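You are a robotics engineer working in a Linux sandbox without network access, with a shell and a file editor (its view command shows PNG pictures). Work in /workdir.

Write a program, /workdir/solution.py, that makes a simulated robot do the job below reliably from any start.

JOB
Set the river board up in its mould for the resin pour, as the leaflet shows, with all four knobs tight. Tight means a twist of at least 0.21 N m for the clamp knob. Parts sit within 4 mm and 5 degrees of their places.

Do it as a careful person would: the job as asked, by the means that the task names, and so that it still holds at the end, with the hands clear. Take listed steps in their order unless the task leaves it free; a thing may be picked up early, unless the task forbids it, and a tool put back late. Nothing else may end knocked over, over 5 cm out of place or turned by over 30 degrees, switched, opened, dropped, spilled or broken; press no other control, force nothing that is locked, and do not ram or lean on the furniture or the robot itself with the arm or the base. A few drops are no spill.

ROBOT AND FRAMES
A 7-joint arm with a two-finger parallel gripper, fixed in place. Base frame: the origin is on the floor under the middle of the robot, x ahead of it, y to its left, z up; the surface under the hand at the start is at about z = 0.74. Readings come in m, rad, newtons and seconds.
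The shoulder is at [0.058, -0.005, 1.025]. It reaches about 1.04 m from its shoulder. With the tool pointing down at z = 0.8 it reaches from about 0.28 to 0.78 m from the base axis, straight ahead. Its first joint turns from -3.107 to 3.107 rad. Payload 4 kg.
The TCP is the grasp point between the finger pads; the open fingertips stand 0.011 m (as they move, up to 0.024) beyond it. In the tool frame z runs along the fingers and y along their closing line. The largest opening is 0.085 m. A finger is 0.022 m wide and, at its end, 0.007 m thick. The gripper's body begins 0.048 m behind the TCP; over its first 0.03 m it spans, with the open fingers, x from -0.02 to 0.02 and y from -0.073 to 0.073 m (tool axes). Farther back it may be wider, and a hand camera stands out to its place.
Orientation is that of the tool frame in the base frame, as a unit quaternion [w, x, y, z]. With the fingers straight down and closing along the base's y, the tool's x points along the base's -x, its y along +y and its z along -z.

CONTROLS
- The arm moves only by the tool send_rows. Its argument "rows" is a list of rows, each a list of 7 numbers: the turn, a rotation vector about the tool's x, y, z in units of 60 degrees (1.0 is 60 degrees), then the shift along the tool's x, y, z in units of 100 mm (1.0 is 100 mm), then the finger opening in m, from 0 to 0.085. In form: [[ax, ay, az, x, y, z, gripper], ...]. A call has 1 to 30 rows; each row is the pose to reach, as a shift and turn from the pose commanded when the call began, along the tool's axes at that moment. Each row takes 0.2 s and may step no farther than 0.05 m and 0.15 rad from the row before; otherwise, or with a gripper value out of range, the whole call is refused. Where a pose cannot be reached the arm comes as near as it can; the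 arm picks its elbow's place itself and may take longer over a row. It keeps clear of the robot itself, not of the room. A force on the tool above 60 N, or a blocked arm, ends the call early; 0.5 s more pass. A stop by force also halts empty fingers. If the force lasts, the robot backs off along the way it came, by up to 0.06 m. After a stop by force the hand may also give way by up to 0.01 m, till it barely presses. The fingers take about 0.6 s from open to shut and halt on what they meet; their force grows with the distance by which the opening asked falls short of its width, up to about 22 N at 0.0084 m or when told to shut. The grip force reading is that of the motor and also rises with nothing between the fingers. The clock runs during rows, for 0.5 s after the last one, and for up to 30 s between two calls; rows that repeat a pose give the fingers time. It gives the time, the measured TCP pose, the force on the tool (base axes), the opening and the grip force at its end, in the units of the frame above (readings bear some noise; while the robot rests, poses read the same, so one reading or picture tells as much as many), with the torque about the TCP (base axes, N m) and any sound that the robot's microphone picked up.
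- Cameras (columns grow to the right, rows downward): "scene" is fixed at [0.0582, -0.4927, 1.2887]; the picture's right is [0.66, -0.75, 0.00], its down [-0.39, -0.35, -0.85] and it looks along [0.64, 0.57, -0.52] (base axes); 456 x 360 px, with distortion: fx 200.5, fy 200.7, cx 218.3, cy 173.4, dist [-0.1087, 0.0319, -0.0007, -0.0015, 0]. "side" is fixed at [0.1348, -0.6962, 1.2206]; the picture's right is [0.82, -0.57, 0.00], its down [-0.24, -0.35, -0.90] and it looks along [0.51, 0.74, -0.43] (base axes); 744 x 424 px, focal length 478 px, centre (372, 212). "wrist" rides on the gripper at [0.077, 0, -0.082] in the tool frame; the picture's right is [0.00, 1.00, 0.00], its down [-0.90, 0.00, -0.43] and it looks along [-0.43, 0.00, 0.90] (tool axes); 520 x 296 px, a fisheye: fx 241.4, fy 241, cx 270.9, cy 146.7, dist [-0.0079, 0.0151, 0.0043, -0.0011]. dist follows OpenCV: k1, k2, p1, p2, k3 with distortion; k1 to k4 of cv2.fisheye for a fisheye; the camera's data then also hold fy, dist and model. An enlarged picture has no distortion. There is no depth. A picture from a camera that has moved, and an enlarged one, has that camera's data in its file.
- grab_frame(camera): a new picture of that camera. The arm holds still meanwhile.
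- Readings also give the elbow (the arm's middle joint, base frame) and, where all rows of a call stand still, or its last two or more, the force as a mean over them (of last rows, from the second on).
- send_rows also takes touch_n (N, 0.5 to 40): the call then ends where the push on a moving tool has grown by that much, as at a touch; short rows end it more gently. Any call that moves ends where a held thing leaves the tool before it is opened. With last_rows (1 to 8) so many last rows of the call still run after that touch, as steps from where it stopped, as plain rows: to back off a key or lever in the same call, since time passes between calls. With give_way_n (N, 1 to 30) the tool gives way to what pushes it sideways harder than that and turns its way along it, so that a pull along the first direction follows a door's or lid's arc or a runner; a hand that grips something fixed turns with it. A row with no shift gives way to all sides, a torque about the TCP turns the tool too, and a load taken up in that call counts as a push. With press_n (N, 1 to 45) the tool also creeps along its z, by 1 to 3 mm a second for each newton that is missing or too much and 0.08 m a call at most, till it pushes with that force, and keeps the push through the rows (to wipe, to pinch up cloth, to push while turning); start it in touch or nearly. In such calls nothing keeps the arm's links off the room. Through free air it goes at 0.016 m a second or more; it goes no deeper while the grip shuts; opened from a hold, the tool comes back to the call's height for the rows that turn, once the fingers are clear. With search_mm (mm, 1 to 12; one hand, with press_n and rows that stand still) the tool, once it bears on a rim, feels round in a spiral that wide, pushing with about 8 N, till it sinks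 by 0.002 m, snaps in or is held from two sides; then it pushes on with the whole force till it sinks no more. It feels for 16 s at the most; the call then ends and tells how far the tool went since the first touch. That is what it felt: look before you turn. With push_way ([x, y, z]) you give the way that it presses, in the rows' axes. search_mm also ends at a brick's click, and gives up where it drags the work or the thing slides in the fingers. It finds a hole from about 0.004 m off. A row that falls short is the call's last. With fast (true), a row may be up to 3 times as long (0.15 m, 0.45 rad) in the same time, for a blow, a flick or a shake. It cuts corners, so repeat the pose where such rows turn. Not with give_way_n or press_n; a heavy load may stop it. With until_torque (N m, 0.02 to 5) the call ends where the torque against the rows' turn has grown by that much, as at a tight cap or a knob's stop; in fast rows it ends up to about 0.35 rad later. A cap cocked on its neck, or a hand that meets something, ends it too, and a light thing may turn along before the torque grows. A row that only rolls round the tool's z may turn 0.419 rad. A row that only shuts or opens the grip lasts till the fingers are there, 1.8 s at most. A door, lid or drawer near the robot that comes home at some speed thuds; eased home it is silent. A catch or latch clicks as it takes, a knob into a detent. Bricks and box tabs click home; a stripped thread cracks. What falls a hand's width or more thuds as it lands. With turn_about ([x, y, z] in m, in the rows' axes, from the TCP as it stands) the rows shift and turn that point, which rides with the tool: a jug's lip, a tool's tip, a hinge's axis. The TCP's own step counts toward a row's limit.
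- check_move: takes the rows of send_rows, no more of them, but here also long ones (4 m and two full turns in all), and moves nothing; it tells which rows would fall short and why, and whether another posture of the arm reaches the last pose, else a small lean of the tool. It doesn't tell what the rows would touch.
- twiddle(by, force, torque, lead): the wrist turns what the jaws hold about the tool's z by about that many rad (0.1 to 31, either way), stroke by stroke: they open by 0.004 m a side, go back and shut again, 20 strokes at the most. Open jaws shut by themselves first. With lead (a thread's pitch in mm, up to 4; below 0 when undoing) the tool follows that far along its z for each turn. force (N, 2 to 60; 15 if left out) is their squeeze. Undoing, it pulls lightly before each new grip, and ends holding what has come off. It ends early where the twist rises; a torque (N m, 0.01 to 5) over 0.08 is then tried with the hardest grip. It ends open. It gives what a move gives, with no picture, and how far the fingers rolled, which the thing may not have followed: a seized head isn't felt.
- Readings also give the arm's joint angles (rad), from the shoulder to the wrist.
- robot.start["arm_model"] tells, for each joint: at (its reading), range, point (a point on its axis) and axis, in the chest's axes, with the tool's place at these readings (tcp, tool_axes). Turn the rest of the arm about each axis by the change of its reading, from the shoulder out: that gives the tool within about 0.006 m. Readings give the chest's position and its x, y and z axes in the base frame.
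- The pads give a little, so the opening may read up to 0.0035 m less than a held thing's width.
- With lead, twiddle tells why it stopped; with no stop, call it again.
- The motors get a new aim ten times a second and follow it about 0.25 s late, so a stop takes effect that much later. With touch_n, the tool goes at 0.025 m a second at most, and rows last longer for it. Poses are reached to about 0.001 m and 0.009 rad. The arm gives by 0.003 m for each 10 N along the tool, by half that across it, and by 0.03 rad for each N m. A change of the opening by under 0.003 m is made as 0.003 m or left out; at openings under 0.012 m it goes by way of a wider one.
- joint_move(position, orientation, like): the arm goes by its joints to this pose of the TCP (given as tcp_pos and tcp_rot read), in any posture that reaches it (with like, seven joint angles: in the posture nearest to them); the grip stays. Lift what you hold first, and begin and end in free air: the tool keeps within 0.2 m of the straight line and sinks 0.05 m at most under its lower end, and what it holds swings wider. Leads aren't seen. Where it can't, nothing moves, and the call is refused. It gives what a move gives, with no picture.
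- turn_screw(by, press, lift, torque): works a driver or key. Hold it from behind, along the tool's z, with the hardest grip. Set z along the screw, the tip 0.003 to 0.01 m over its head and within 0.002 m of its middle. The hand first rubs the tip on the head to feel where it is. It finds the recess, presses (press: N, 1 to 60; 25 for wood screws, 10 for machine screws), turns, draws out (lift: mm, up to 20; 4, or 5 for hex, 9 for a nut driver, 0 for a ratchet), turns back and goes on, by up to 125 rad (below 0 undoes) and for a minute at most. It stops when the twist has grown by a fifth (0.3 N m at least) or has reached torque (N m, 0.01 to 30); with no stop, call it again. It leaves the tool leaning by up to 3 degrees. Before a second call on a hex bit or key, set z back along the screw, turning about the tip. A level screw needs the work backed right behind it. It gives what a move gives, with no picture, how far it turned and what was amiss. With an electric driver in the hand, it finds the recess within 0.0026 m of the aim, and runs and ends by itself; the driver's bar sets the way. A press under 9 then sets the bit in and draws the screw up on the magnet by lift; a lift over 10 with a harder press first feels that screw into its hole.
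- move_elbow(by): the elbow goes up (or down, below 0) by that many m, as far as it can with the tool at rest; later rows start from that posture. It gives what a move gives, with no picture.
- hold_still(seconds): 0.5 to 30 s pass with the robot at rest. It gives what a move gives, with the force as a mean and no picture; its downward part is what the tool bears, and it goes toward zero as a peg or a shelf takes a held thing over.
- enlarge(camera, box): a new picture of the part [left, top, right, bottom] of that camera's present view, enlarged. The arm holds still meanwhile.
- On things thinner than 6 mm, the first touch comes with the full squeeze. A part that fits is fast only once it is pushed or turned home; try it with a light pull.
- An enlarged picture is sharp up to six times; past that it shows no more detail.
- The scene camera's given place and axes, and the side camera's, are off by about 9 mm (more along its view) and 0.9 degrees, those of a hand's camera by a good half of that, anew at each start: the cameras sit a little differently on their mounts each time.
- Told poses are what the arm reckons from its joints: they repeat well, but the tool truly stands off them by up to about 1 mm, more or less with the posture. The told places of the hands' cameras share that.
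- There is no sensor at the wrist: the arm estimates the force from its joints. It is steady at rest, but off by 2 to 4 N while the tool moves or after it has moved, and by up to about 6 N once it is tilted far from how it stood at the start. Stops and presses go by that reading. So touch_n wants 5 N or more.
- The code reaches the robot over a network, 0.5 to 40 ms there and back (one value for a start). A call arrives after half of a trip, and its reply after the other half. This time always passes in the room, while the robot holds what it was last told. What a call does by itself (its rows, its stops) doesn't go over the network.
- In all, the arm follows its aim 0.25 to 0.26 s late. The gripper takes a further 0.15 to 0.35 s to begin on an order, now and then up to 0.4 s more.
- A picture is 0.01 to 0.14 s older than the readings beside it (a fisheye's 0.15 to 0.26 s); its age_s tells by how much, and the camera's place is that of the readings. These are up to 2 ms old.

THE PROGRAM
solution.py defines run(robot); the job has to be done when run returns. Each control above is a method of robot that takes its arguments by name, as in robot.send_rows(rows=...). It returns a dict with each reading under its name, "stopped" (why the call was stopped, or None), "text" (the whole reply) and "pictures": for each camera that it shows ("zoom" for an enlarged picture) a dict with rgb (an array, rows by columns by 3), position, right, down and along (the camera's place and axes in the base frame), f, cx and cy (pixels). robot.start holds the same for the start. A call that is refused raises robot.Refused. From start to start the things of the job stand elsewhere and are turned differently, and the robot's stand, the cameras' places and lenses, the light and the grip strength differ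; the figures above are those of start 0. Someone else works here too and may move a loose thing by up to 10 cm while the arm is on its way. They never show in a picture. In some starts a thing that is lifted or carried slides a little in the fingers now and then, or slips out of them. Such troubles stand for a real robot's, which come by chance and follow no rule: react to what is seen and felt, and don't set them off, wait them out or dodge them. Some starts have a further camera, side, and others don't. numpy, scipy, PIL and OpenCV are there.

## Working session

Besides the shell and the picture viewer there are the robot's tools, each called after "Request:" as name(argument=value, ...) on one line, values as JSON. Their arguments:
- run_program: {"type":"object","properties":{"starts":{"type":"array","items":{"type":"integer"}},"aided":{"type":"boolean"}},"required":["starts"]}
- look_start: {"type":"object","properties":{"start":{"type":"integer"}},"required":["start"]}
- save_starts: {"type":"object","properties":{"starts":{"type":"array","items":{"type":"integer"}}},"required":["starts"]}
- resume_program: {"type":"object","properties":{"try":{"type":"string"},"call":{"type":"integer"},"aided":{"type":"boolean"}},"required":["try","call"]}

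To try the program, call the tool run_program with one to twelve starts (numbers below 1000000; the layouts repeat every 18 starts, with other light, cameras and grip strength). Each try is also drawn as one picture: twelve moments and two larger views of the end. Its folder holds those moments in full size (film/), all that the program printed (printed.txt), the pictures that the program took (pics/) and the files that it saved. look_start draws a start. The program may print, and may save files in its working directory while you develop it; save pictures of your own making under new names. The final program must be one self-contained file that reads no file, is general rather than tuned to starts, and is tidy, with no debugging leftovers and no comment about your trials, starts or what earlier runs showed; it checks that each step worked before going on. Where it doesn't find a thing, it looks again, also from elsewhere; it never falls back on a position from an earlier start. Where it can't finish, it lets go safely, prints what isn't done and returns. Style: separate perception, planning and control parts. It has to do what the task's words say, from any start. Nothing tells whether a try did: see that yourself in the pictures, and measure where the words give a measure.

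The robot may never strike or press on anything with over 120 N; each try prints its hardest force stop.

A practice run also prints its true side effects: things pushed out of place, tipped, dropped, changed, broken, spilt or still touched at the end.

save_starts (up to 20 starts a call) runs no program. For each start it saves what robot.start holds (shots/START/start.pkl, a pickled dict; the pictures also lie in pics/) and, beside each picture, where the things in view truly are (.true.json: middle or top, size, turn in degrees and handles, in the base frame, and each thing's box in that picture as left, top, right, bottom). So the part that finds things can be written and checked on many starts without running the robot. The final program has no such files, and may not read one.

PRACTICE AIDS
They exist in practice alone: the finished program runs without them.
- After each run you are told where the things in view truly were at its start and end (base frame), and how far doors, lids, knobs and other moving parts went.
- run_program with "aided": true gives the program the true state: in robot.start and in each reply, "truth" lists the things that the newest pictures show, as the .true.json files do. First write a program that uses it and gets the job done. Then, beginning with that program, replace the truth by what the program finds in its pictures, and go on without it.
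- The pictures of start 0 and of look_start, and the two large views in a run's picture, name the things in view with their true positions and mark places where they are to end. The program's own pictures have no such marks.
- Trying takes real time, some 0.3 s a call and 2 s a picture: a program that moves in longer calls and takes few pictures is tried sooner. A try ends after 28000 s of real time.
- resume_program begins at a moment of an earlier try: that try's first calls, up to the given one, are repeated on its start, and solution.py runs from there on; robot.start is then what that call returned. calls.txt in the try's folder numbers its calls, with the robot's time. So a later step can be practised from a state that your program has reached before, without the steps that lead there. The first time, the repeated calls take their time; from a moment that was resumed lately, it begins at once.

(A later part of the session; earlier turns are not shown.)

View /workdir/tmp/m.png

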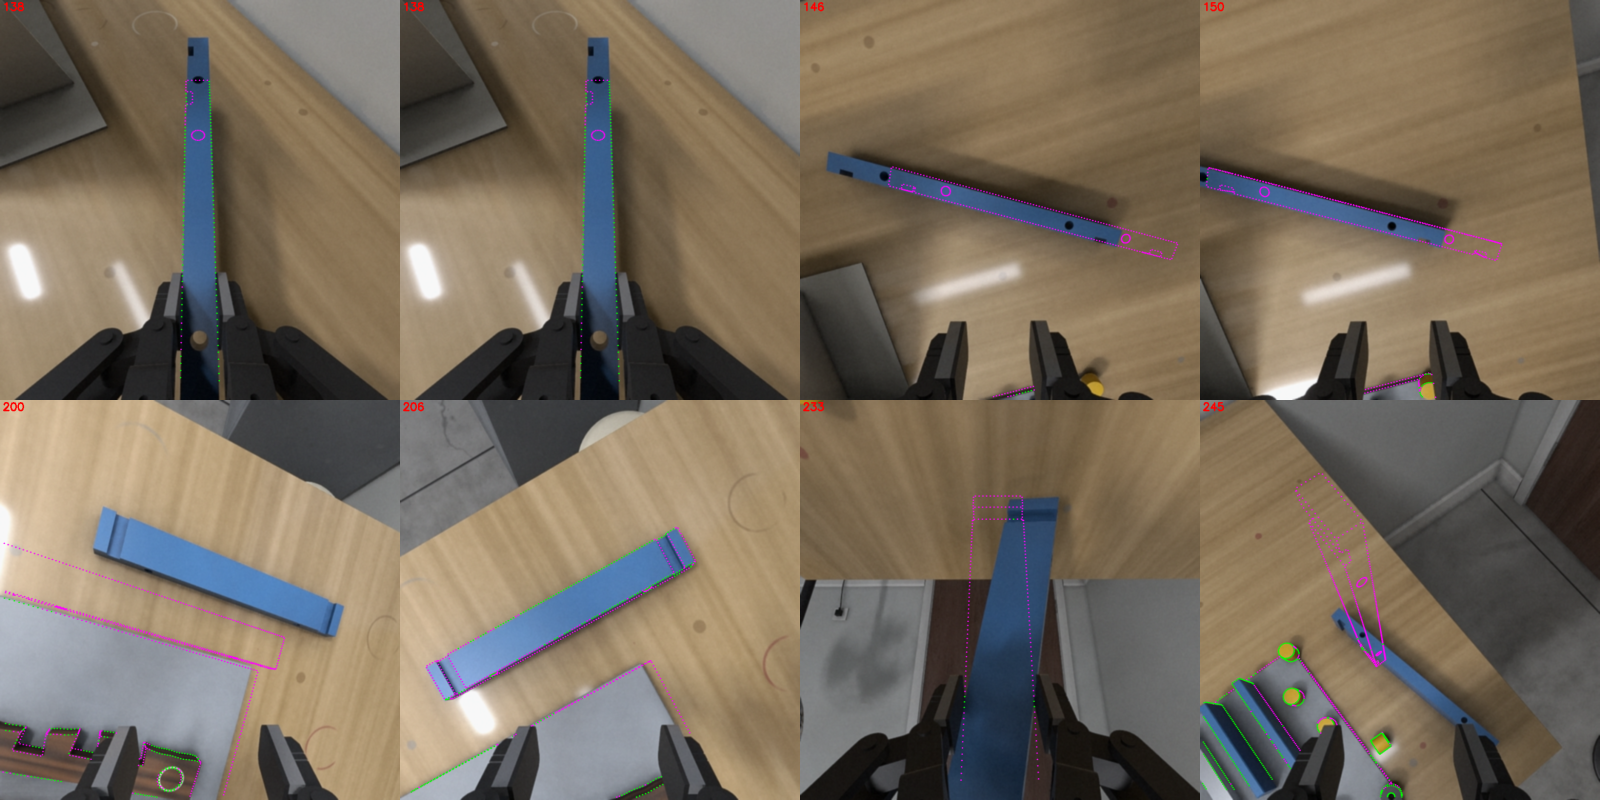

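```bash
cd /workdir && wc -l src/*.py && cat src/1_geometry.py src/2_models.py
```

```text
   269 src/1_geometry.py
   149 src/2_models.py
   180 src/3_vision.py
   496 src/4_sight.py
   422 src/5_planning.py
   394 src/6_control.py
   200 src/7_job.py
  2110 total
"""Sets the river board up in its mould, as the leaflet shows, and tightens the four knobs.

The parts of this file:
  geometry    poses and solid shapes
  models      the kit, the place of each part in the mould, and the robot's hand
  perception  finds the shapes in the hand camera's pictures and measures their poses
  planning    postures, grasps and clear paths
  control     moves of the arm, picking and placing
  job         the leaflet's steps, each checked before the next
"""
import collections
import contextlib
import functools
import itertools
from dataclasses import dataclass, replace

import cv2
import numpy as np
from scipy import fft, ndimage, spatial
from scipy.spatial.transform import Rotation

# ======================================================================================
# Geometry
# ======================================================================================

MM = 0.001
DEG = np.pi / 180
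X, Y, Z = np.eye(3)
ANY_COLOUR = (0, 0, 0), (99, 99, 99)


def unit(v):
    return v / np.maximum(np.linalg.norm(v, axis=-1, keepdims=True), 1e-12)


def pose(turn=None, position=(0, 0, 0)):
    frame = np.eye(4)
    if turn is not None:
        frame[:3, :3] = turn
    frame[:3, 3] = position
    return frame


def shift(position):
    return pose(position=position)


def spin(rotation_vector, position=(0, 0, 0)):
    return pose(cv2.Rodrigues(np.array(rotation_vector, float))[0], position)


def frame_of(axes, position):
    """The pose with these x, y and z axes, which may be rounded."""
    return pose(Rotation.from_matrix(np.transpose(axes)).as_matrix(), position)


def rotation_vector(frame):
    return Rotation.from_matrix(frame[:3, :3]).as_rotvec()


def inverse(frame):
    return pose(frame[:3, :3].T, -frame[:3, :3].T @ frame[:3, 3])


def carry(frame, points):
    return points @ frame[:3, :3].T + frame[:3, 3]


def nudge(frame, step, axes=np.eye(3)):
    """The frame shifted by step[:3] and turned about its own origin by step[3:], along these axes."""
    return pose(spin(axes @ step[3:])[:3, :3] @ frame[:3, :3], frame[:3, 3] + axes @ step[:3])


def apart(a, b):
    """Distance and angle between two poses."""
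    return np.linalg.norm(a[:3, 3] - b[:3, 3]), np.linalg.norm(rotation_vector(inverse(a) @ b))


def blend(a, b, share):
    step = inverse(a) @ b
    return a @ spin(rotation_vector(step) * share, step[:3, 3] * share)


def align(source, target):
    """The shortest turn that takes one direction to another."""
    axis = np.cross(source, target)
    if np.linalg.norm(axis) < 1e-9:
        axis = np.cross(source, Y if abs(source[0]) > 0.9 else X)
    return spin(unit(axis) * np.arccos(np.clip(source @ target, -1, 1)))


def levelled(frame):
    return pose(align(frame[:3, 2], Z)[:3, :3] @ frame[:3, :3], frame[:3, 3])


def rectangle(length, width):
    return np.array([(-1, -1), (1, -1), (1, 1), (-1, 1)]) * (length / 2, width / 2)


def circle(diameter, centre=(0, 0), sides=32):
    angles = np.arange(sides) * 2 * np.pi / sides
    return np.c_[np.cos(angles), np.sin(angles)] * diameter / 2 + centre


def spread(start, end, spacing):
    """Evenly spaced points between two points, without the ends."""
    count = max(1, round(np.linalg.norm(end - start) / spacing))
    return start + np.outer((np.arange(count) + 0.5) / count, end - start)


class Solid:
    """A counter-clockwise outline drawn out along z. Levels (inset, z), from the bottom up, give
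    its height, steps and bevels. The measures are given in mm and kept in m."""

    def __init__(self, outline, levels):
        self.outline = np.array(outline, float) * MM
        self.insets, self.heights = np.array(levels, float).T * MM
        self.sides = np.roll(self.outline, -1, 0) - self.outline
        self.outward = unit(self.sides[:, ::-1] * (1, -1))
        low = np.r_[self.outline.min(0), self.heights[0]]
        high = np.r_[self.outline.max(0), self.heights[-1]]
        self.middle, self.half = (low + high) / 2, (high - low) / 2

    def ring(self, level):
        before = np.roll(self.outward, 1, 0)
        mitre = (before + self.outward) / (1 + (before * self.outward).sum(1, keepdims=True))
        return np.c_[self.outline - self.insets[level] * mitre, np.full(len(mitre), self.heights[level])]

    def outline_distance(self, points):
        rel = points[:, None, :2] - self.outline
        along = np.clip((rel * self.sides).sum(2) / (self.sides ** 2).sum(1), 0, 1)
        gap = np.sqrt(((rel - along[..., None] * self.sides) ** 2).sum(2).min(1))
        spans = (rel[..., 1] < 0) != (np.roll(rel[..., 1], -1, 1) < 0)
        crossings = spans & ((rel * self.outward).sum(2) * self.sides[:, 1] < 0)
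        return np.where(crossings.sum(1) % 2, -gap, gap)

    def distance(self, points, reach):
        """Signed distance of points from the solid; only a lower bound where it exceeds reach."""
        excess = np.abs(points - self.middle) - self.half
        distance = excess.max(1)
        near = distance < reach
        if near.any():
            across = self.outline_distance(points[near]) + np.interp(points[near, 2], self.heights, self.insets)
            along = excess[near, 2]
            distance[near] = np.where((across > 0) & (along > 0), np.hypot(across, along), np.maximum(across, along))
        return distance

    def blocks(self, eye, points):
        """Which of the points the solid hides from the eye."""
        rays = points - eye
        rays[np.abs(rays) < 1e-9] = 1e-9
        bounds = (self.middle + np.array([[-1], [1]]) * self.half - eye)[:, None] / rays
        enter = np.maximum(bounds.min(0).max(1), 0)
        leave = np.minimum(bounds.max(0).min(1), 1)
        hidden = (leave - enter) * np.linalg.norm(rays, axis=1) > MM
        if hidden.any():
            shares = np.linspace(enter[hidden], leave[hidden], 9)[1:-1]
            depth = self.distance((eye + shares[..., None] * rays[hidden]).reshape(-1, 3), 0)
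            hidden[hidden] = depth.reshape(shares.shape).min(0) < -0.3 * MM
        return hidden

    def normals(self):
        """The face normals, side by side, of the bottom, of each band between two levels and of the top."""
        bands = [unit(np.c_[self.outward * rise, np.full(len(self.outward), step)])
                 for step, rise in zip(np.diff(self.insets), np.diff(self.heights))]
        return [np.tile(-Z, (len(self.outline), 1)), *bands, np.tile(Z, (len(self.outline), 1))]

    def edges(self):
        """The convex edges: both ends and the normals of the two faces that meet there."""
        normals = self.normals()
        for level in range(len(self.heights)):
            ring, below, above = self.ring(level), normals[level], normals[level + 1]
            if above[0, 2] > below[0, 2]:
                yield from zip(ring, np.roll(ring, -1, 0), below, above)
            if level and abs(below[0, 2]) < 0.1:
                for edge in zip(self.ring(level - 1), ring, np.roll(below, 1, 0), below):
                    if np.cross(edge[2], edge[3])[2] > 0:
                        yield edge

    def faces(self, spacing):
        """Points all over the surface, with their normals."""
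        normals, last = self.normals(), len(self.heights) - 1
        for level in range(last):
            low, high = self.ring(level), self.ring(level + 1)
            for i, normal in enumerate(normals[level + 1]):
                j = (i + 1) % len(low)
                for start, end in zip(spread(low[i], high[i], spacing), spread(low[j], high[j], spacing)):
                    yield from ((point, normal) for point in spread(start, end, spacing))
        xs, ys = (spread(self.middle[[i]] - self.half[i], self.middle[[i]] + self.half[i], spacing) for i in (0, 1))
        grid = np.array(list(itertools.product(xs[:, 0], ys[:, 0])))
        for level, normal in ((0, -Z), (last, Z)):
            inside = grid[self.outline_distance(grid) < -self.insets[level] - MM]
            yield from ((np.r_[point, self.heights[level]], normal) for point in inside)


def block(x, y, z):
    """A box, given by its range along each axis in mm."""
    return Solid(rectangle(x[1] - x[0], y[1] - y[0]) + (np.mean(x), np.mean(y)), [(0, z[0]), (0, z[1])])


def prism(outline, height, bevel=0):
    top = height / 2
    if not bevel:
        return Solid(outline, [(0, -top), (0, top)])
    return Solid(outline, [(bevel, -top), (0, bevel - top), (0, top - bevel), (bevel, top)])


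class Shape:
    """Solids of one colour or of a colour each, and round marks (diameter, x, y, z in mm) such as
    holes on their top or bottom faces."""

    def __init__(self, solids, colours=ANY_COLOUR, marks=(), spacing=3):
        colours = np.broadcast_to(np.float32(colours), (len(solids), 2, 3))
        self.solids, self.colour = solids, colours[0]
        edges = [(*edge, colour) for solid, colour in zip(solids, colours) for edge in solid.edges()]
        for diameter, x, y, z in marks:
            rim = np.c_[circle(diameter, (x, y), 24), np.full(24, z)] * MM
            edges += [(a, b, np.sign(z) * Z, np.sign(z) * Z, ANY_COLOUR) for a, b in zip(rim, np.roll(rim, -1, 0))]
        samples = np.array([(point, unit(end - start), first, second, *colour)
                            for start, end, first, second, colour in edges
                            for point in spread(start, end, spacing * MM)])
        self.edge_points, self.edge_ways = samples[:, 0], samples[:, 1]
        self.edge_faces, self.edge_colours = samples[:, 2:4], samples[:, 4:]
        self.is_mark = (samples[:, 2] == samples[:, 3]).all(1)
        self.is_sharp = ((samples[:, 2] * samples[:, 3]).sum(1) < 0.6) | self.is_mark
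        faces = np.array([(*face, *colour) for solid, colour in zip(solids, colours)
                          for face in solid.faces(1.5 * spacing * MM)])
        self.face_points, self.face_normals, self.face_colours = faces[:, 0], faces[:, 1], faces[:, 2:]
        self.corners = np.vstack([solid.ring(level) for solid in solids for level in range(len(solid.heights))])
        self.cloud = np.vstack([self.face_points, self.edge_points[~self.is_mark], self.corners])
        self.size = np.ptp(self.corners, axis=0)
        self.radius = np.linalg.norm(self.corners, axis=1).max()


@dataclass(eq=False)
class Body:
    """A shape at a pose."""
    shape: Shape
    pose: np.ndarray

    @property
    def position(self):
        return self.pose[:3, 3]

    def moved(self, frame):
        return replace(self, pose=frame @ self.pose)

    def cloud(self):
        return carry(self.pose, self.shape.cloud)

    def corners(self):
        return carry(self.pose, self.shape.corners)

    @property
    def bottom(self):
        return self.corners()[:, 2].min()

    @property
    def top(self):
        return self.corners()[:, 2].max()

    def distance(self, points, reach):
        local = carry(inverse(self.pose), points)
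        return np.min([solid.distance(local, reach) for solid in self.shape.solids], axis=0)

    def blocks(self, eye, points):
        back = inverse(self.pose)
        eye, points = carry(back, eye), carry(back, points)
        return np.any([solid.blocks(eye, points) for solid in self.shape.solids], axis=0)


# ======================================================================================
# Models (measures in mm)
# ======================================================================================

# Colours: the middle and the spread of log(red / green), log(blue / green) and log(brightness).
WHITE = (0.0, -0.02, 5.40), (0.09, 0.09, 0.45)
GREY = (-0.01, 0.02, 4.75), (0.07, 0.08, 0.45)
STEEL = (0.0, 0.01, 5.00), (0.08, 0.09, 0.80)
BLACK = (0.0, 0.0, 3.80), (0.11, 0.11, 0.65)
BRASS = (0.22, -0.75, 4.20), (0.14, 0.27, 0.90)
BLUE = (-0.38, 0.33, 4.40), (0.21, 0.17, 0.90)
DARK_WOOD = (0.22, -0.14, 4.20), (0.13, 0.10, 0.65)
PALE_WOOD = (0.21, -0.36, 4.95), (0.10, 0.14, 0.65)
RED = (0.60, -0.12, 4.35), (0.23, 0.14, 0.80)
YELLOW = (0.20, -1.03, 4.80), (0.20, 0.33, 0.95)

TOLD_MOUNT = spin(90 * DEG * Z, (0.0769, 0, -0.0812)) @ spin(-25.5 * DEG * X)
MAX_OPENING = 0.085

FINGER_PAD = Shape([Solid([(-11, -37.5), (11, -37.5), (11, -5), (10.3, -2.5), (8.5, -0.7), (6, 0), (-6, 0),
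                           (-8.5, -0.7), (-10.3, -2.5), (-11, -5)], [(0, -6.5), (0, 0)])], spacing=1.5)
FINGER_BACK = Shape([block((-8, 8), (6.5, 13), (-38, -7)), block((-14, 14), (2, 20), (-60, -38)),
                     block((-14, 14), (20, 35), (-60, -42))], spacing=20)
PALM = Shape([block((-20, 20), (-42, 42), (-100, -48)), block((-20, 20), (-75, 75), (-100, -55))], spacing=20)
WRIST = Shape([block((-56, -30), (-18, 18), (-122, -80)), block((30, 99), (-25, 25), (-122, -81)),
               block((30, 78), (-46, 46), (-168, -133)), Solid(circle(84, sides=12), [(0, -350), (0, -94)])],
              spacing=20)
COLUMN = Shape([Solid(circle(150, sides=12), [(0, -300), (0, 60)])], spacing=12)     # the robot, about its shoulder


def fingertip(opening):
    """How far the fingertips stand beyond the TCP: the fingers swing on links of 57 mm."""
    return np.sqrt(0.0572 ** 2 - (opening / 2 - 0.005) ** 2) - 0.0328


def gripper(opening):
    """The gripper's bodies in the tool frame: two pads, two finger backs and the palm."""
    fingers = [spin(turn * Z) @ shift((0, opening / 2, fingertip(opening))) for turn in (0, np.pi)]
    return ([Body(FINGER_PAD, finger @ spin(90 * DEG * X)) for finger in fingers]
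            + [Body(FINGER_BACK, finger) for finger in fingers] + [Body(PALM, np.eye(4))])


def hand(opening):
    return gripper(opening) + [Body(WRIST, np.eye(4))]


@dataclass(eq=False)
class Kind:
    """A kind of thing. Its length runs along x, and z points up when it stands as in the mould."""
    name: str
    shape: Shape
    count: int = 1
    same: tuple = (np.eye(4),)       # the turns that leave it as it was
    rests: tuple = (Z,)              # the directions that may point up when it lies about
    holds: tuple = (0,)              # where along x it can be gripped
    is_round: bool = False


HALF_TURN = {name: spin(np.pi * axis) for name, axis in zip("xyz", (X, Y, Z))}
ANY_WAY_ROUND = (np.eye(4), *HALF_TURN.values())
ROUND = tuple(spin(angle * DEG * Z) for angle in range(0, 360, 15))

STUDS = [(x, y) for y in (79, -79) for x in (95, -95)]
NOTCHES = (-48, 0, 48)
PALE_NOTCH_FLOORS, DARK_NOTCH_FLOORS = (28, 22, 18.8), (21.5, 27.5, 30.7)
SLAB_BACK = 22.4
THREAD_PITCH, THREAD_LENGTH = 1.25, 8.5


def slab(colour, side, bank, floors):
    """A slab whose straight edge lies on that side of x. Its bank (x, width) and the floors of
    its dovetail notches are measured from that edge."""
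    xs, widths = np.array(bank, float).T
    outline = [(124, 0), (-124, 0)] + [point for point in bank if min(abs(point[0] - x) for x in NOTCHES) > 12]
    for x, floor in zip(NOTCHES, floors):
        left, right = np.interp((x - 10.5, x + 10.5), xs, widths)
        at = next(i for i, point in enumerate(outline) if i > 1 and point[0] > x)
        outline[at:at] = [(x - 13 + (left - floor) / 8, left), (x - 13, floor),
                          (x + 13, floor), (x + 13 - (right - floor) / 8, right)]
    outline = [(x, side * (SLAB_BACK - width)) for x, width in outline][::side]
    rings = [(diameter, x, 0, 10) for diameter in (25.2, 28.6) for x in (-95, 95)]
    return Shape([prism(outline, 20)], colour, rings)


def holes(diameter, pitch, height):
    return [(diameter, x * pitch / 2, 0, z * height / 2) for x in (-1, 1) for z in (-1, 1)]


ALONG = (0, 20, -20, 40, -40, 60, -60)
BASE = Kind("base", Shape([block((-165, 165), (-100, 100), (-20, 0))]
                          + [Solid(circle(8, stud, 16), [(0, 0), (0, 70), (1, 71)]) for stud in STUDS],
                          WHITE, spacing=4), same=(np.eye(4), HALF_TURN["z"]))
TRAYS = [Kind("tray", Shape([prism(rectangle(330, width), 8)], GREY, spacing=4), same=ANY_WAY_ROUND)
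         for width in (270, 260)]
LEAFLET = Kind("leaflet", Shape([prism(rectangle(420, 297), 4)], WHITE, spacing=6),
               rests=(np.array([0, np.cos(30 * DEG), np.sin(30 * DEG)]),))
LONG_WALL = Kind("long wall", Shape([prism([
    (-150, -9), (150, -9), (150, 9), (137.4, 9), (137.4, 4), (124.6, 4), (124.6, 9),
    (-124.6, 9), (-124.6, 4), (-137.4, 4), (-137.4, 9), (-150, 9)], 40)], BLUE, holes(9, 190, 40)),
    2, (np.eye(4), HALF_TURN["y"]), (Z, Y, -Y), ALONG)
SHORT_WALL = Kind("short wall", Shape([prism(rectangle(148.8, 12), 40, 1)], BLUE), 2, ANY_WAY_ROUND, (Z, Y), ALONG)
PALE_SLAB = Kind("pale slab", slab(PALE_WOOD, 1, [
    (-124, 49.4), (-117, 50.4), (-100, 53.8), (-86, 54.2), (-74, 54.8), (-66, 53.8), (-58, 51.6), (-37.5, 47.8),
    (-24, 44), (-10.5, 42.4), (10.5, 40.7), (20, 41.2), (30, 40.9), (37.5, 41.7), (58, 42.5), (76, 43.9),
    (93, 42.1), (109, 43.1), (124, 43.1)], PALE_NOTCH_FLOORS), rests=(Z, -Z, -Y, Y), holds=(24, -24))
DARK_SLAB = Kind("dark slab", slab(DARK_WOOD, -1, [
    (-124, 44.6), (-117, 43.8), (-107, 42), (-91, 41), (-82, 39.2), (-75, 38.4), (-66, 39.4), (-59, 39.7),
    (-37.5, 42.9), (-30, 44.9), (-20, 46.5), (-10.5, 49.7), (10, 52.3), (25, 53.8), (32, 53.2), (37.5, 52.2),
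    (58.5, 50.6), (67, 49), (76, 48), (88, 48.4), (101, 47.2), (111, 48.1), (118, 48.5), (124, 47.7)],
    DARK_NOTCH_FLOORS), rests=(Z, -Z, Y, -Y), holds=(24, -24))
KEY = Kind("key", Shape([prism([(-44, -12.2), (0, -6), (44, -12.2), (44, 12.2), (0, 6), (-44, 12.2)], 30, 0.8)],
                        RED, spacing=2), 3, ANY_WAY_ROUND, (Z, Y), (0, 15, -15, 30, -30))
PAD = Kind("pad", Shape([prism(circle(23.7), 19.7)], YELLOW, spacing=2), 4,
           ROUND + tuple(turn @ HALF_TURN["x"] for turn in ROUND), (Z, X), is_round=True)
BAR = Kind("bar", Shape([prism(rectangle(191.4, 21.4), 15.6)], STEEL, holes(10, 158, 15.6)),
           2, ANY_WAY_ROUND, (Z, Y), ALONG[:5])
KNOB = Kind("knob", Shape([prism(circle(29.1), 14), Solid(circle(16), [(0, -13), (0, -7)])], (BLACK, BRASS),
                          [(10, 0, 0, 7), (8, 0, 0, -13)], spacing=2), 4, ROUND, (Z, X, -Z), is_round=True)
KIT = (LONG_WALL, PALE_SLAB, DARK_SLAB, BAR, SHORT_WALL, KEY, PAD, KNOB)


@dataclass(eq=False)
class Slot:
    """A part's place in the mould's frame."""
    kind: Kind
    pose: np.ndarray
    entry: float                     # how far above where it is set down the part meets what guides it
    guides: tuple                    # the kinds of part that guide its ends
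    stroke: np.ndarray               # how far it is pushed or screwed after it has been set down


def slot_at(kind, x, y, z, yaw, entry, guides=(), stroke=0 * Z):
    return Slot(kind, spin(yaw * DEG * Z, np.array([x, y, z]) * MM), entry * MM, guides, stroke * MM)


SLABS = (PALE_SLAB, DARK_SLAB)
STEPS = {
    "long walls": [slot_at(LONG_WALL, 0, 79, 20, 180, 71), slot_at(LONG_WALL, 0, -79, 20, 0, 71)],
    "short walls": [slot_at(SHORT_WALL, x, 0, 20, 90, 40, (LONG_WALL,)) for x in (131, -131)],
    "slabs": [slot_at(kind, 0, side * 47.2, 10, 0, 40, (SHORT_WALL,), side * 19 * Y)
              for kind, side in zip(SLABS, (1, -1))],
    "keys": [slot_at(KEY, NOTCHES[i], (DARK_NOTCH_FLOORS[i] - PALE_NOTCH_FLOORS[i]) / 2, 15, 90, 20, SLABS)
             for i in (1, 0, 2)],
    "pads": [slot_at(PAD, x, y, 30, 0, 20, SLABS) for y in (47.2, -47.2) for x in (95, -95)],
    "bars": [slot_at(BAR, x, 0, 48, 90, 31, (LONG_WALL,)) for x in (95, -95)],
    "knobs": [slot_at(KNOB, x, y, 69, 0, 6.5, (LONG_WALL,), -THREAD_LENGTH * Z) for x, y in STUDS],
}
```

```bash
cd /workdir && cat src/3_vision.py
```

```text
# ======================================================================================
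# Perception
# ======================================================================================

def colour_features(rgb):
    logs = np.log(rgb + 8)
    return np.stack([logs[..., 0] - logs[..., 1], logs[..., 2] - logs[..., 1], np.log(rgb.mean(-1) + 8)], -1)


def likeness(rgb, colour):
    """How well pixels match a colour, from 0 to 1. Very bright ones may have been bleached by glare."""
    middle, width = np.moveaxis(np.float32(colour), -2, 0)
    plain = colour_features(rgb)
    restored = plain.copy()
    restored[..., :2] /= np.clip((np.log(255 + 8) - plain[..., 2:]) / 0.35, 0.5, 1)
    miss = np.minimum(*((((features - middle) / width) ** 2).sum(-1) for features in (plain, restored)))
    return 1 / (1 + (miss / 2) ** 2)


def white_balance(pictures):
    """The gains that take out the colour cast of pictures which show mostly grey things and pale wood."""
    pixels = np.vstack([picture["rgb"][::12, ::12].reshape(-1, 3) for picture in pictures]).astype(float)
    tints = colour_features(pixels[(pixels.min(1) > 50) & (pixels.max(1) < 245)])[:, :2]

    def nearness(tint):
        return np.exp(-((tints - tint) ** 2).sum(1) / (2 * 0.07 ** 2))

    casts = np.array(list(itertools.product(np.linspace(-0.4, 0.4, 17), repeat=2)))
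    cast = max(casts, key=lambda cast: nearness(cast).sum() * nearness(cast + (0.17, -0.3)).sum())
    for _ in range(6):
        cast = np.average(tints, 0, nearness(cast))
    gains = np.exp([-cast[0], 0, -cast[1]])
    return gains / gains.mean()


class View:
    """An undistorted picture of the hand camera, with the tool's pose and opening at that time."""

    def __init__(self, picture, opening, gains):
        self.tool, self.opening = picture["tool"], opening
        self.focal = picture["f"]
        self.centre = np.array([picture["cx"], picture["cy"]]) - 0.5
        balanced = np.minimum(picture["rgb"] * gains, 255 * gains.min())      # glare stays white
        self.image = cv2.GaussianBlur(balanced.astype(np.float32), (0, 0), 0.7)
        self.extent = np.array(self.image.shape[1::-1])
        self.slopes = [cv2.Scharr(self.image, cv2.CV_32F, *order) / 32 for order in ((1, 0), (0, 1))]
        self.light = cv2.GaussianBlur(self.image.mean(2), (0, 0), 2) + 20

    def project(self, points):
        """Pixels of points that are given in the camera's frame."""
        return points[..., :2] / np.maximum(points[..., 2:], 0.01) * self.focal + self.centre

    def shows(self, points, border=3):
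        pixels = self.project(points)
        return (points[..., 2] > 0.02) & ((pixels > border) & (pixels < self.extent - 1 - border)).all(-1)

    def edges_across(self, pixels, normals, span, colours, count=4):
        """The clearest edges along each normal: their offsets in pixels and their weights (0 to 1).
        Each edge should have its colour on the side that its normal points to."""
        steps = np.arange(-np.ceil(span) - 1, np.ceil(span) + 1.25, 0.5)
        track = pixels[:, None] + steps[:, None] * normals[:, None]
        right, down = (sample(slope, track) for slope in self.slopes)
        nx, ny = normals.T[:, :, None, None]
        across = np.linalg.norm(right * nx + down * ny, axis=2)
        along = np.linalg.norm(right * ny - down * nx, axis=2)
        before, here, after = across[:, :-2], across[:, 1:-1], across[:, 2:]
        contrast = np.maximum(across - 0.7 * along, 0)[:, 1:-1] / sample(self.light, track)[:, 1:-1]
        inner = likeness(sample(self.image, track[:, 1:-1] + 2.5 * normals[:, None]), colours[:, None])
        weights = clarity(contrast) * ((here > before) & (here >= after))
        weights *= np.minimum(0.3 + 1.5 * inner, 1)
        offsets = steps[1:-1] + 0.25 * (after - before) / np.maximum(2 * here - before - after, 1e-6)
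        best = np.argsort(-weights, axis=1)[:, :count]
        return np.take_along_axis(np.clip(offsets, -99, 99), best, 1), np.take_along_axis(weights, best, 1)


def sample(image, pixels):
    return cv2.remap(image, pixels.astype(np.float32), None, cv2.INTER_LINEAR, borderMode=cv2.BORDER_REPLICATE)


def clarity(contrast):
    return contrast ** 2 / (contrast ** 2 + 0.05 ** 2)


def in_sight(view, points, hiders):
    """Which points (camera frame) lie in the picture and behind none of the hiders."""
    seen = view.shows(points)
    for hider in hiders:
        if seen.any():
            seen[seen] = ~hider.blocks(np.zeros(3), points[seen])
    return seen


class Outline:
    """The edges of a body (camera frame) that a view should show, and the edges found near them."""

    def __init__(self, view, body, hiders, span):
        shape = body.shape
        facing = np.einsum("nij,nj->ni", shape.edge_faces, inverse(body.pose)[:3, 3] - shape.edge_points) > 0
        rim = facing[:, 0] != facing[:, 1]
        drawn = np.flatnonzero(rim | (shape.is_sharp & facing.any(1)))
        own = in_sight(view, carry(body.pose, shape.edge_points[drawn]), [body])
        outside = ~view.shows(carry(body.pose, shape.edge_points[drawn]))
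        chosen = drawn[own][in_sight(view, carry(body.pose, shape.edge_points[drawn[own]]), hiders)]
        self.view, self.points = view, shape.edge_points[chosen]
        self.is_end = (np.abs(shape.edge_ways[chosen, 0]) < 0.7) | shape.is_mark[chosen]
        self.share = len(chosen) / max(own.sum() + outside.sum(), 1)
        self.pixels = self.pixels_at(body.pose)
        way = view.project(carry(body.pose, self.points + 0.1 * MM * shape.edge_ways[chosen])) - self.pixels
        inward = self.points - 0.1 * MM * shape.edge_faces[chosen].sum(1)
        self.normals = unit(way[:, ::-1] * (1, -1))
        self.normals[((view.project(carry(body.pose, inward)) - self.pixels) * self.normals).sum(1) < 0] *= -1
        # An edge counts by its length in the picture; a crease between two lit faces counts half.
        scale = view.focal / np.maximum(carry(body.pose, self.points)[:, 2], 0.02)
        self.worth = np.minimum(np.linalg.norm(way, axis=1) / (0.1 * MM * scale), 1)
        self.worth *= np.where(rim[chosen] | shape.is_mark[chosen], 1, 0.5)
        self.slack = np.hypot(0.7, 0.25 * MM * scale)
        self.offsets = self.weights = np.zeros((0, 4))
        if len(chosen):
            self.offsets, self.weights = view.edges_across(self.pixels, self.normals, span, shape.edge_colours[chosen])

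    def pixels_at(self, frame):
        return self.view.project(carry(frame, self.points))

    def travel(self, frame):
        """How far each edge moves across itself when the body goes to that pose."""
        return ((self.pixels_at(frame) - self.pixels) * self.normals).sum(1)

    def score(self):
        """How much of the outline lies on edges of the picture. Both sides and the ends must do so."""
        hits = (self.weights * np.exp(-0.5 * (self.offsets / self.slack[:, None]) ** 2)).max(1, initial=0)
        overall = hits @ self.worth / (self.worth.sum() + 2)
        is_left = self.normals @ np.linalg.eigh(self.normals.T @ self.normals)[1][:, 1] > 0
        left, right, ends = ((hits @ (self.worth * part) + 3 * overall) / (self.worth @ part + 3)
                             for part in (is_left, ~is_left, self.is_end))
        return np.sqrt(np.sqrt(left * right) * ends)


def match_edges(sightings, poses_for, doubt, span):
    """Finds the parameters that lay the shapes' outlines on the edges of the pictures.

    sightings: (view, shape, hiders) for each outline, the hiders in the camera's frame.
    poses_for: gives the shapes' poses in the camera's frame for a vector of parameters.
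    doubt: how far each parameter may be from zero. span: how far to look, in pixels.
    Returns the parameters and the outlines that they give."""
    doubt = np.asarray(doubt, float)
    size, noise = len(doubt), np.random.default_rng(0)

    def outlines_at(guess, reach):
        return [Outline(view, Body(shape, frame), hiders, reach)
                for (view, shape, hiders), frame in zip(sightings, poses_for(guess * doubt))]

    guess = np.zeros(size)
    for reach, tries in ((span, 32), (max(span / 3, 2.5), 8), (2, 1)):
        outlines = outlines_at(guess, reach)
        offsets, weights, worth, slack = (np.concatenate([getattr(outline, name) for outline in outlines])
                                          for name in ("offsets", "weights", "worth", "slack"))
        if len(worth) < 8:
            break
        slopes = np.column_stack([
            np.concatenate([outline.travel(frame) for outline, frame in zip(outlines, poses_for(near * doubt))])
            for near in guess + 0.01 * np.eye(size)]) / 0.01
        # One more unknown: all edges may lie a little inside or outside the shape's.
        slopes, prior, eye = np.c_[slopes, 0.6 * slack], np.r_[guess, 0], np.eye(size + 1)
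        worth = worth * min(1, 30 * len(outlines) / worth.sum())
        scatter = np.linalg.inv(eye + slopes.T @ slopes * 4 * size / (len(worth) * reach ** 2))
        steps = noise.multivariate_normal(np.zeros(size + 1), scatter, tries)
        steps[0] = 0
        for blur in np.geomspace(max(reach / 3, 1), 0.8, 6).tolist() + [0.8] * 3:
            miss = offsets - (steps @ slopes.T)[..., None]
            belief = weights * np.exp(-0.5 * (miss / np.maximum(blur, 0.7 * slack)[:, None]) ** 2)
            belief *= (worth / (belief.sum(2) + 0.2) / (0.6 * blur) ** 2)[..., None]
            stiffness = (slopes.T * belief.sum(2)[:, None]) @ slopes + eye
            pull = (belief * miss).sum(2) @ slopes - prior - steps
            steps += np.linalg.solve(stiffness, pull[..., None])[..., 0]
        miss = offsets - (steps @ slopes.T)[..., None]
        merit = (weights * np.exp(-0.5 * (miss / slack[:, None]) ** 2)).max(2) @ worth
        guess = guess + steps[np.argmax(merit - 0.25 * ((prior + steps) ** 2).sum(1)), :size]
    return guess * doubt, outlines_at(guess, 2)
```

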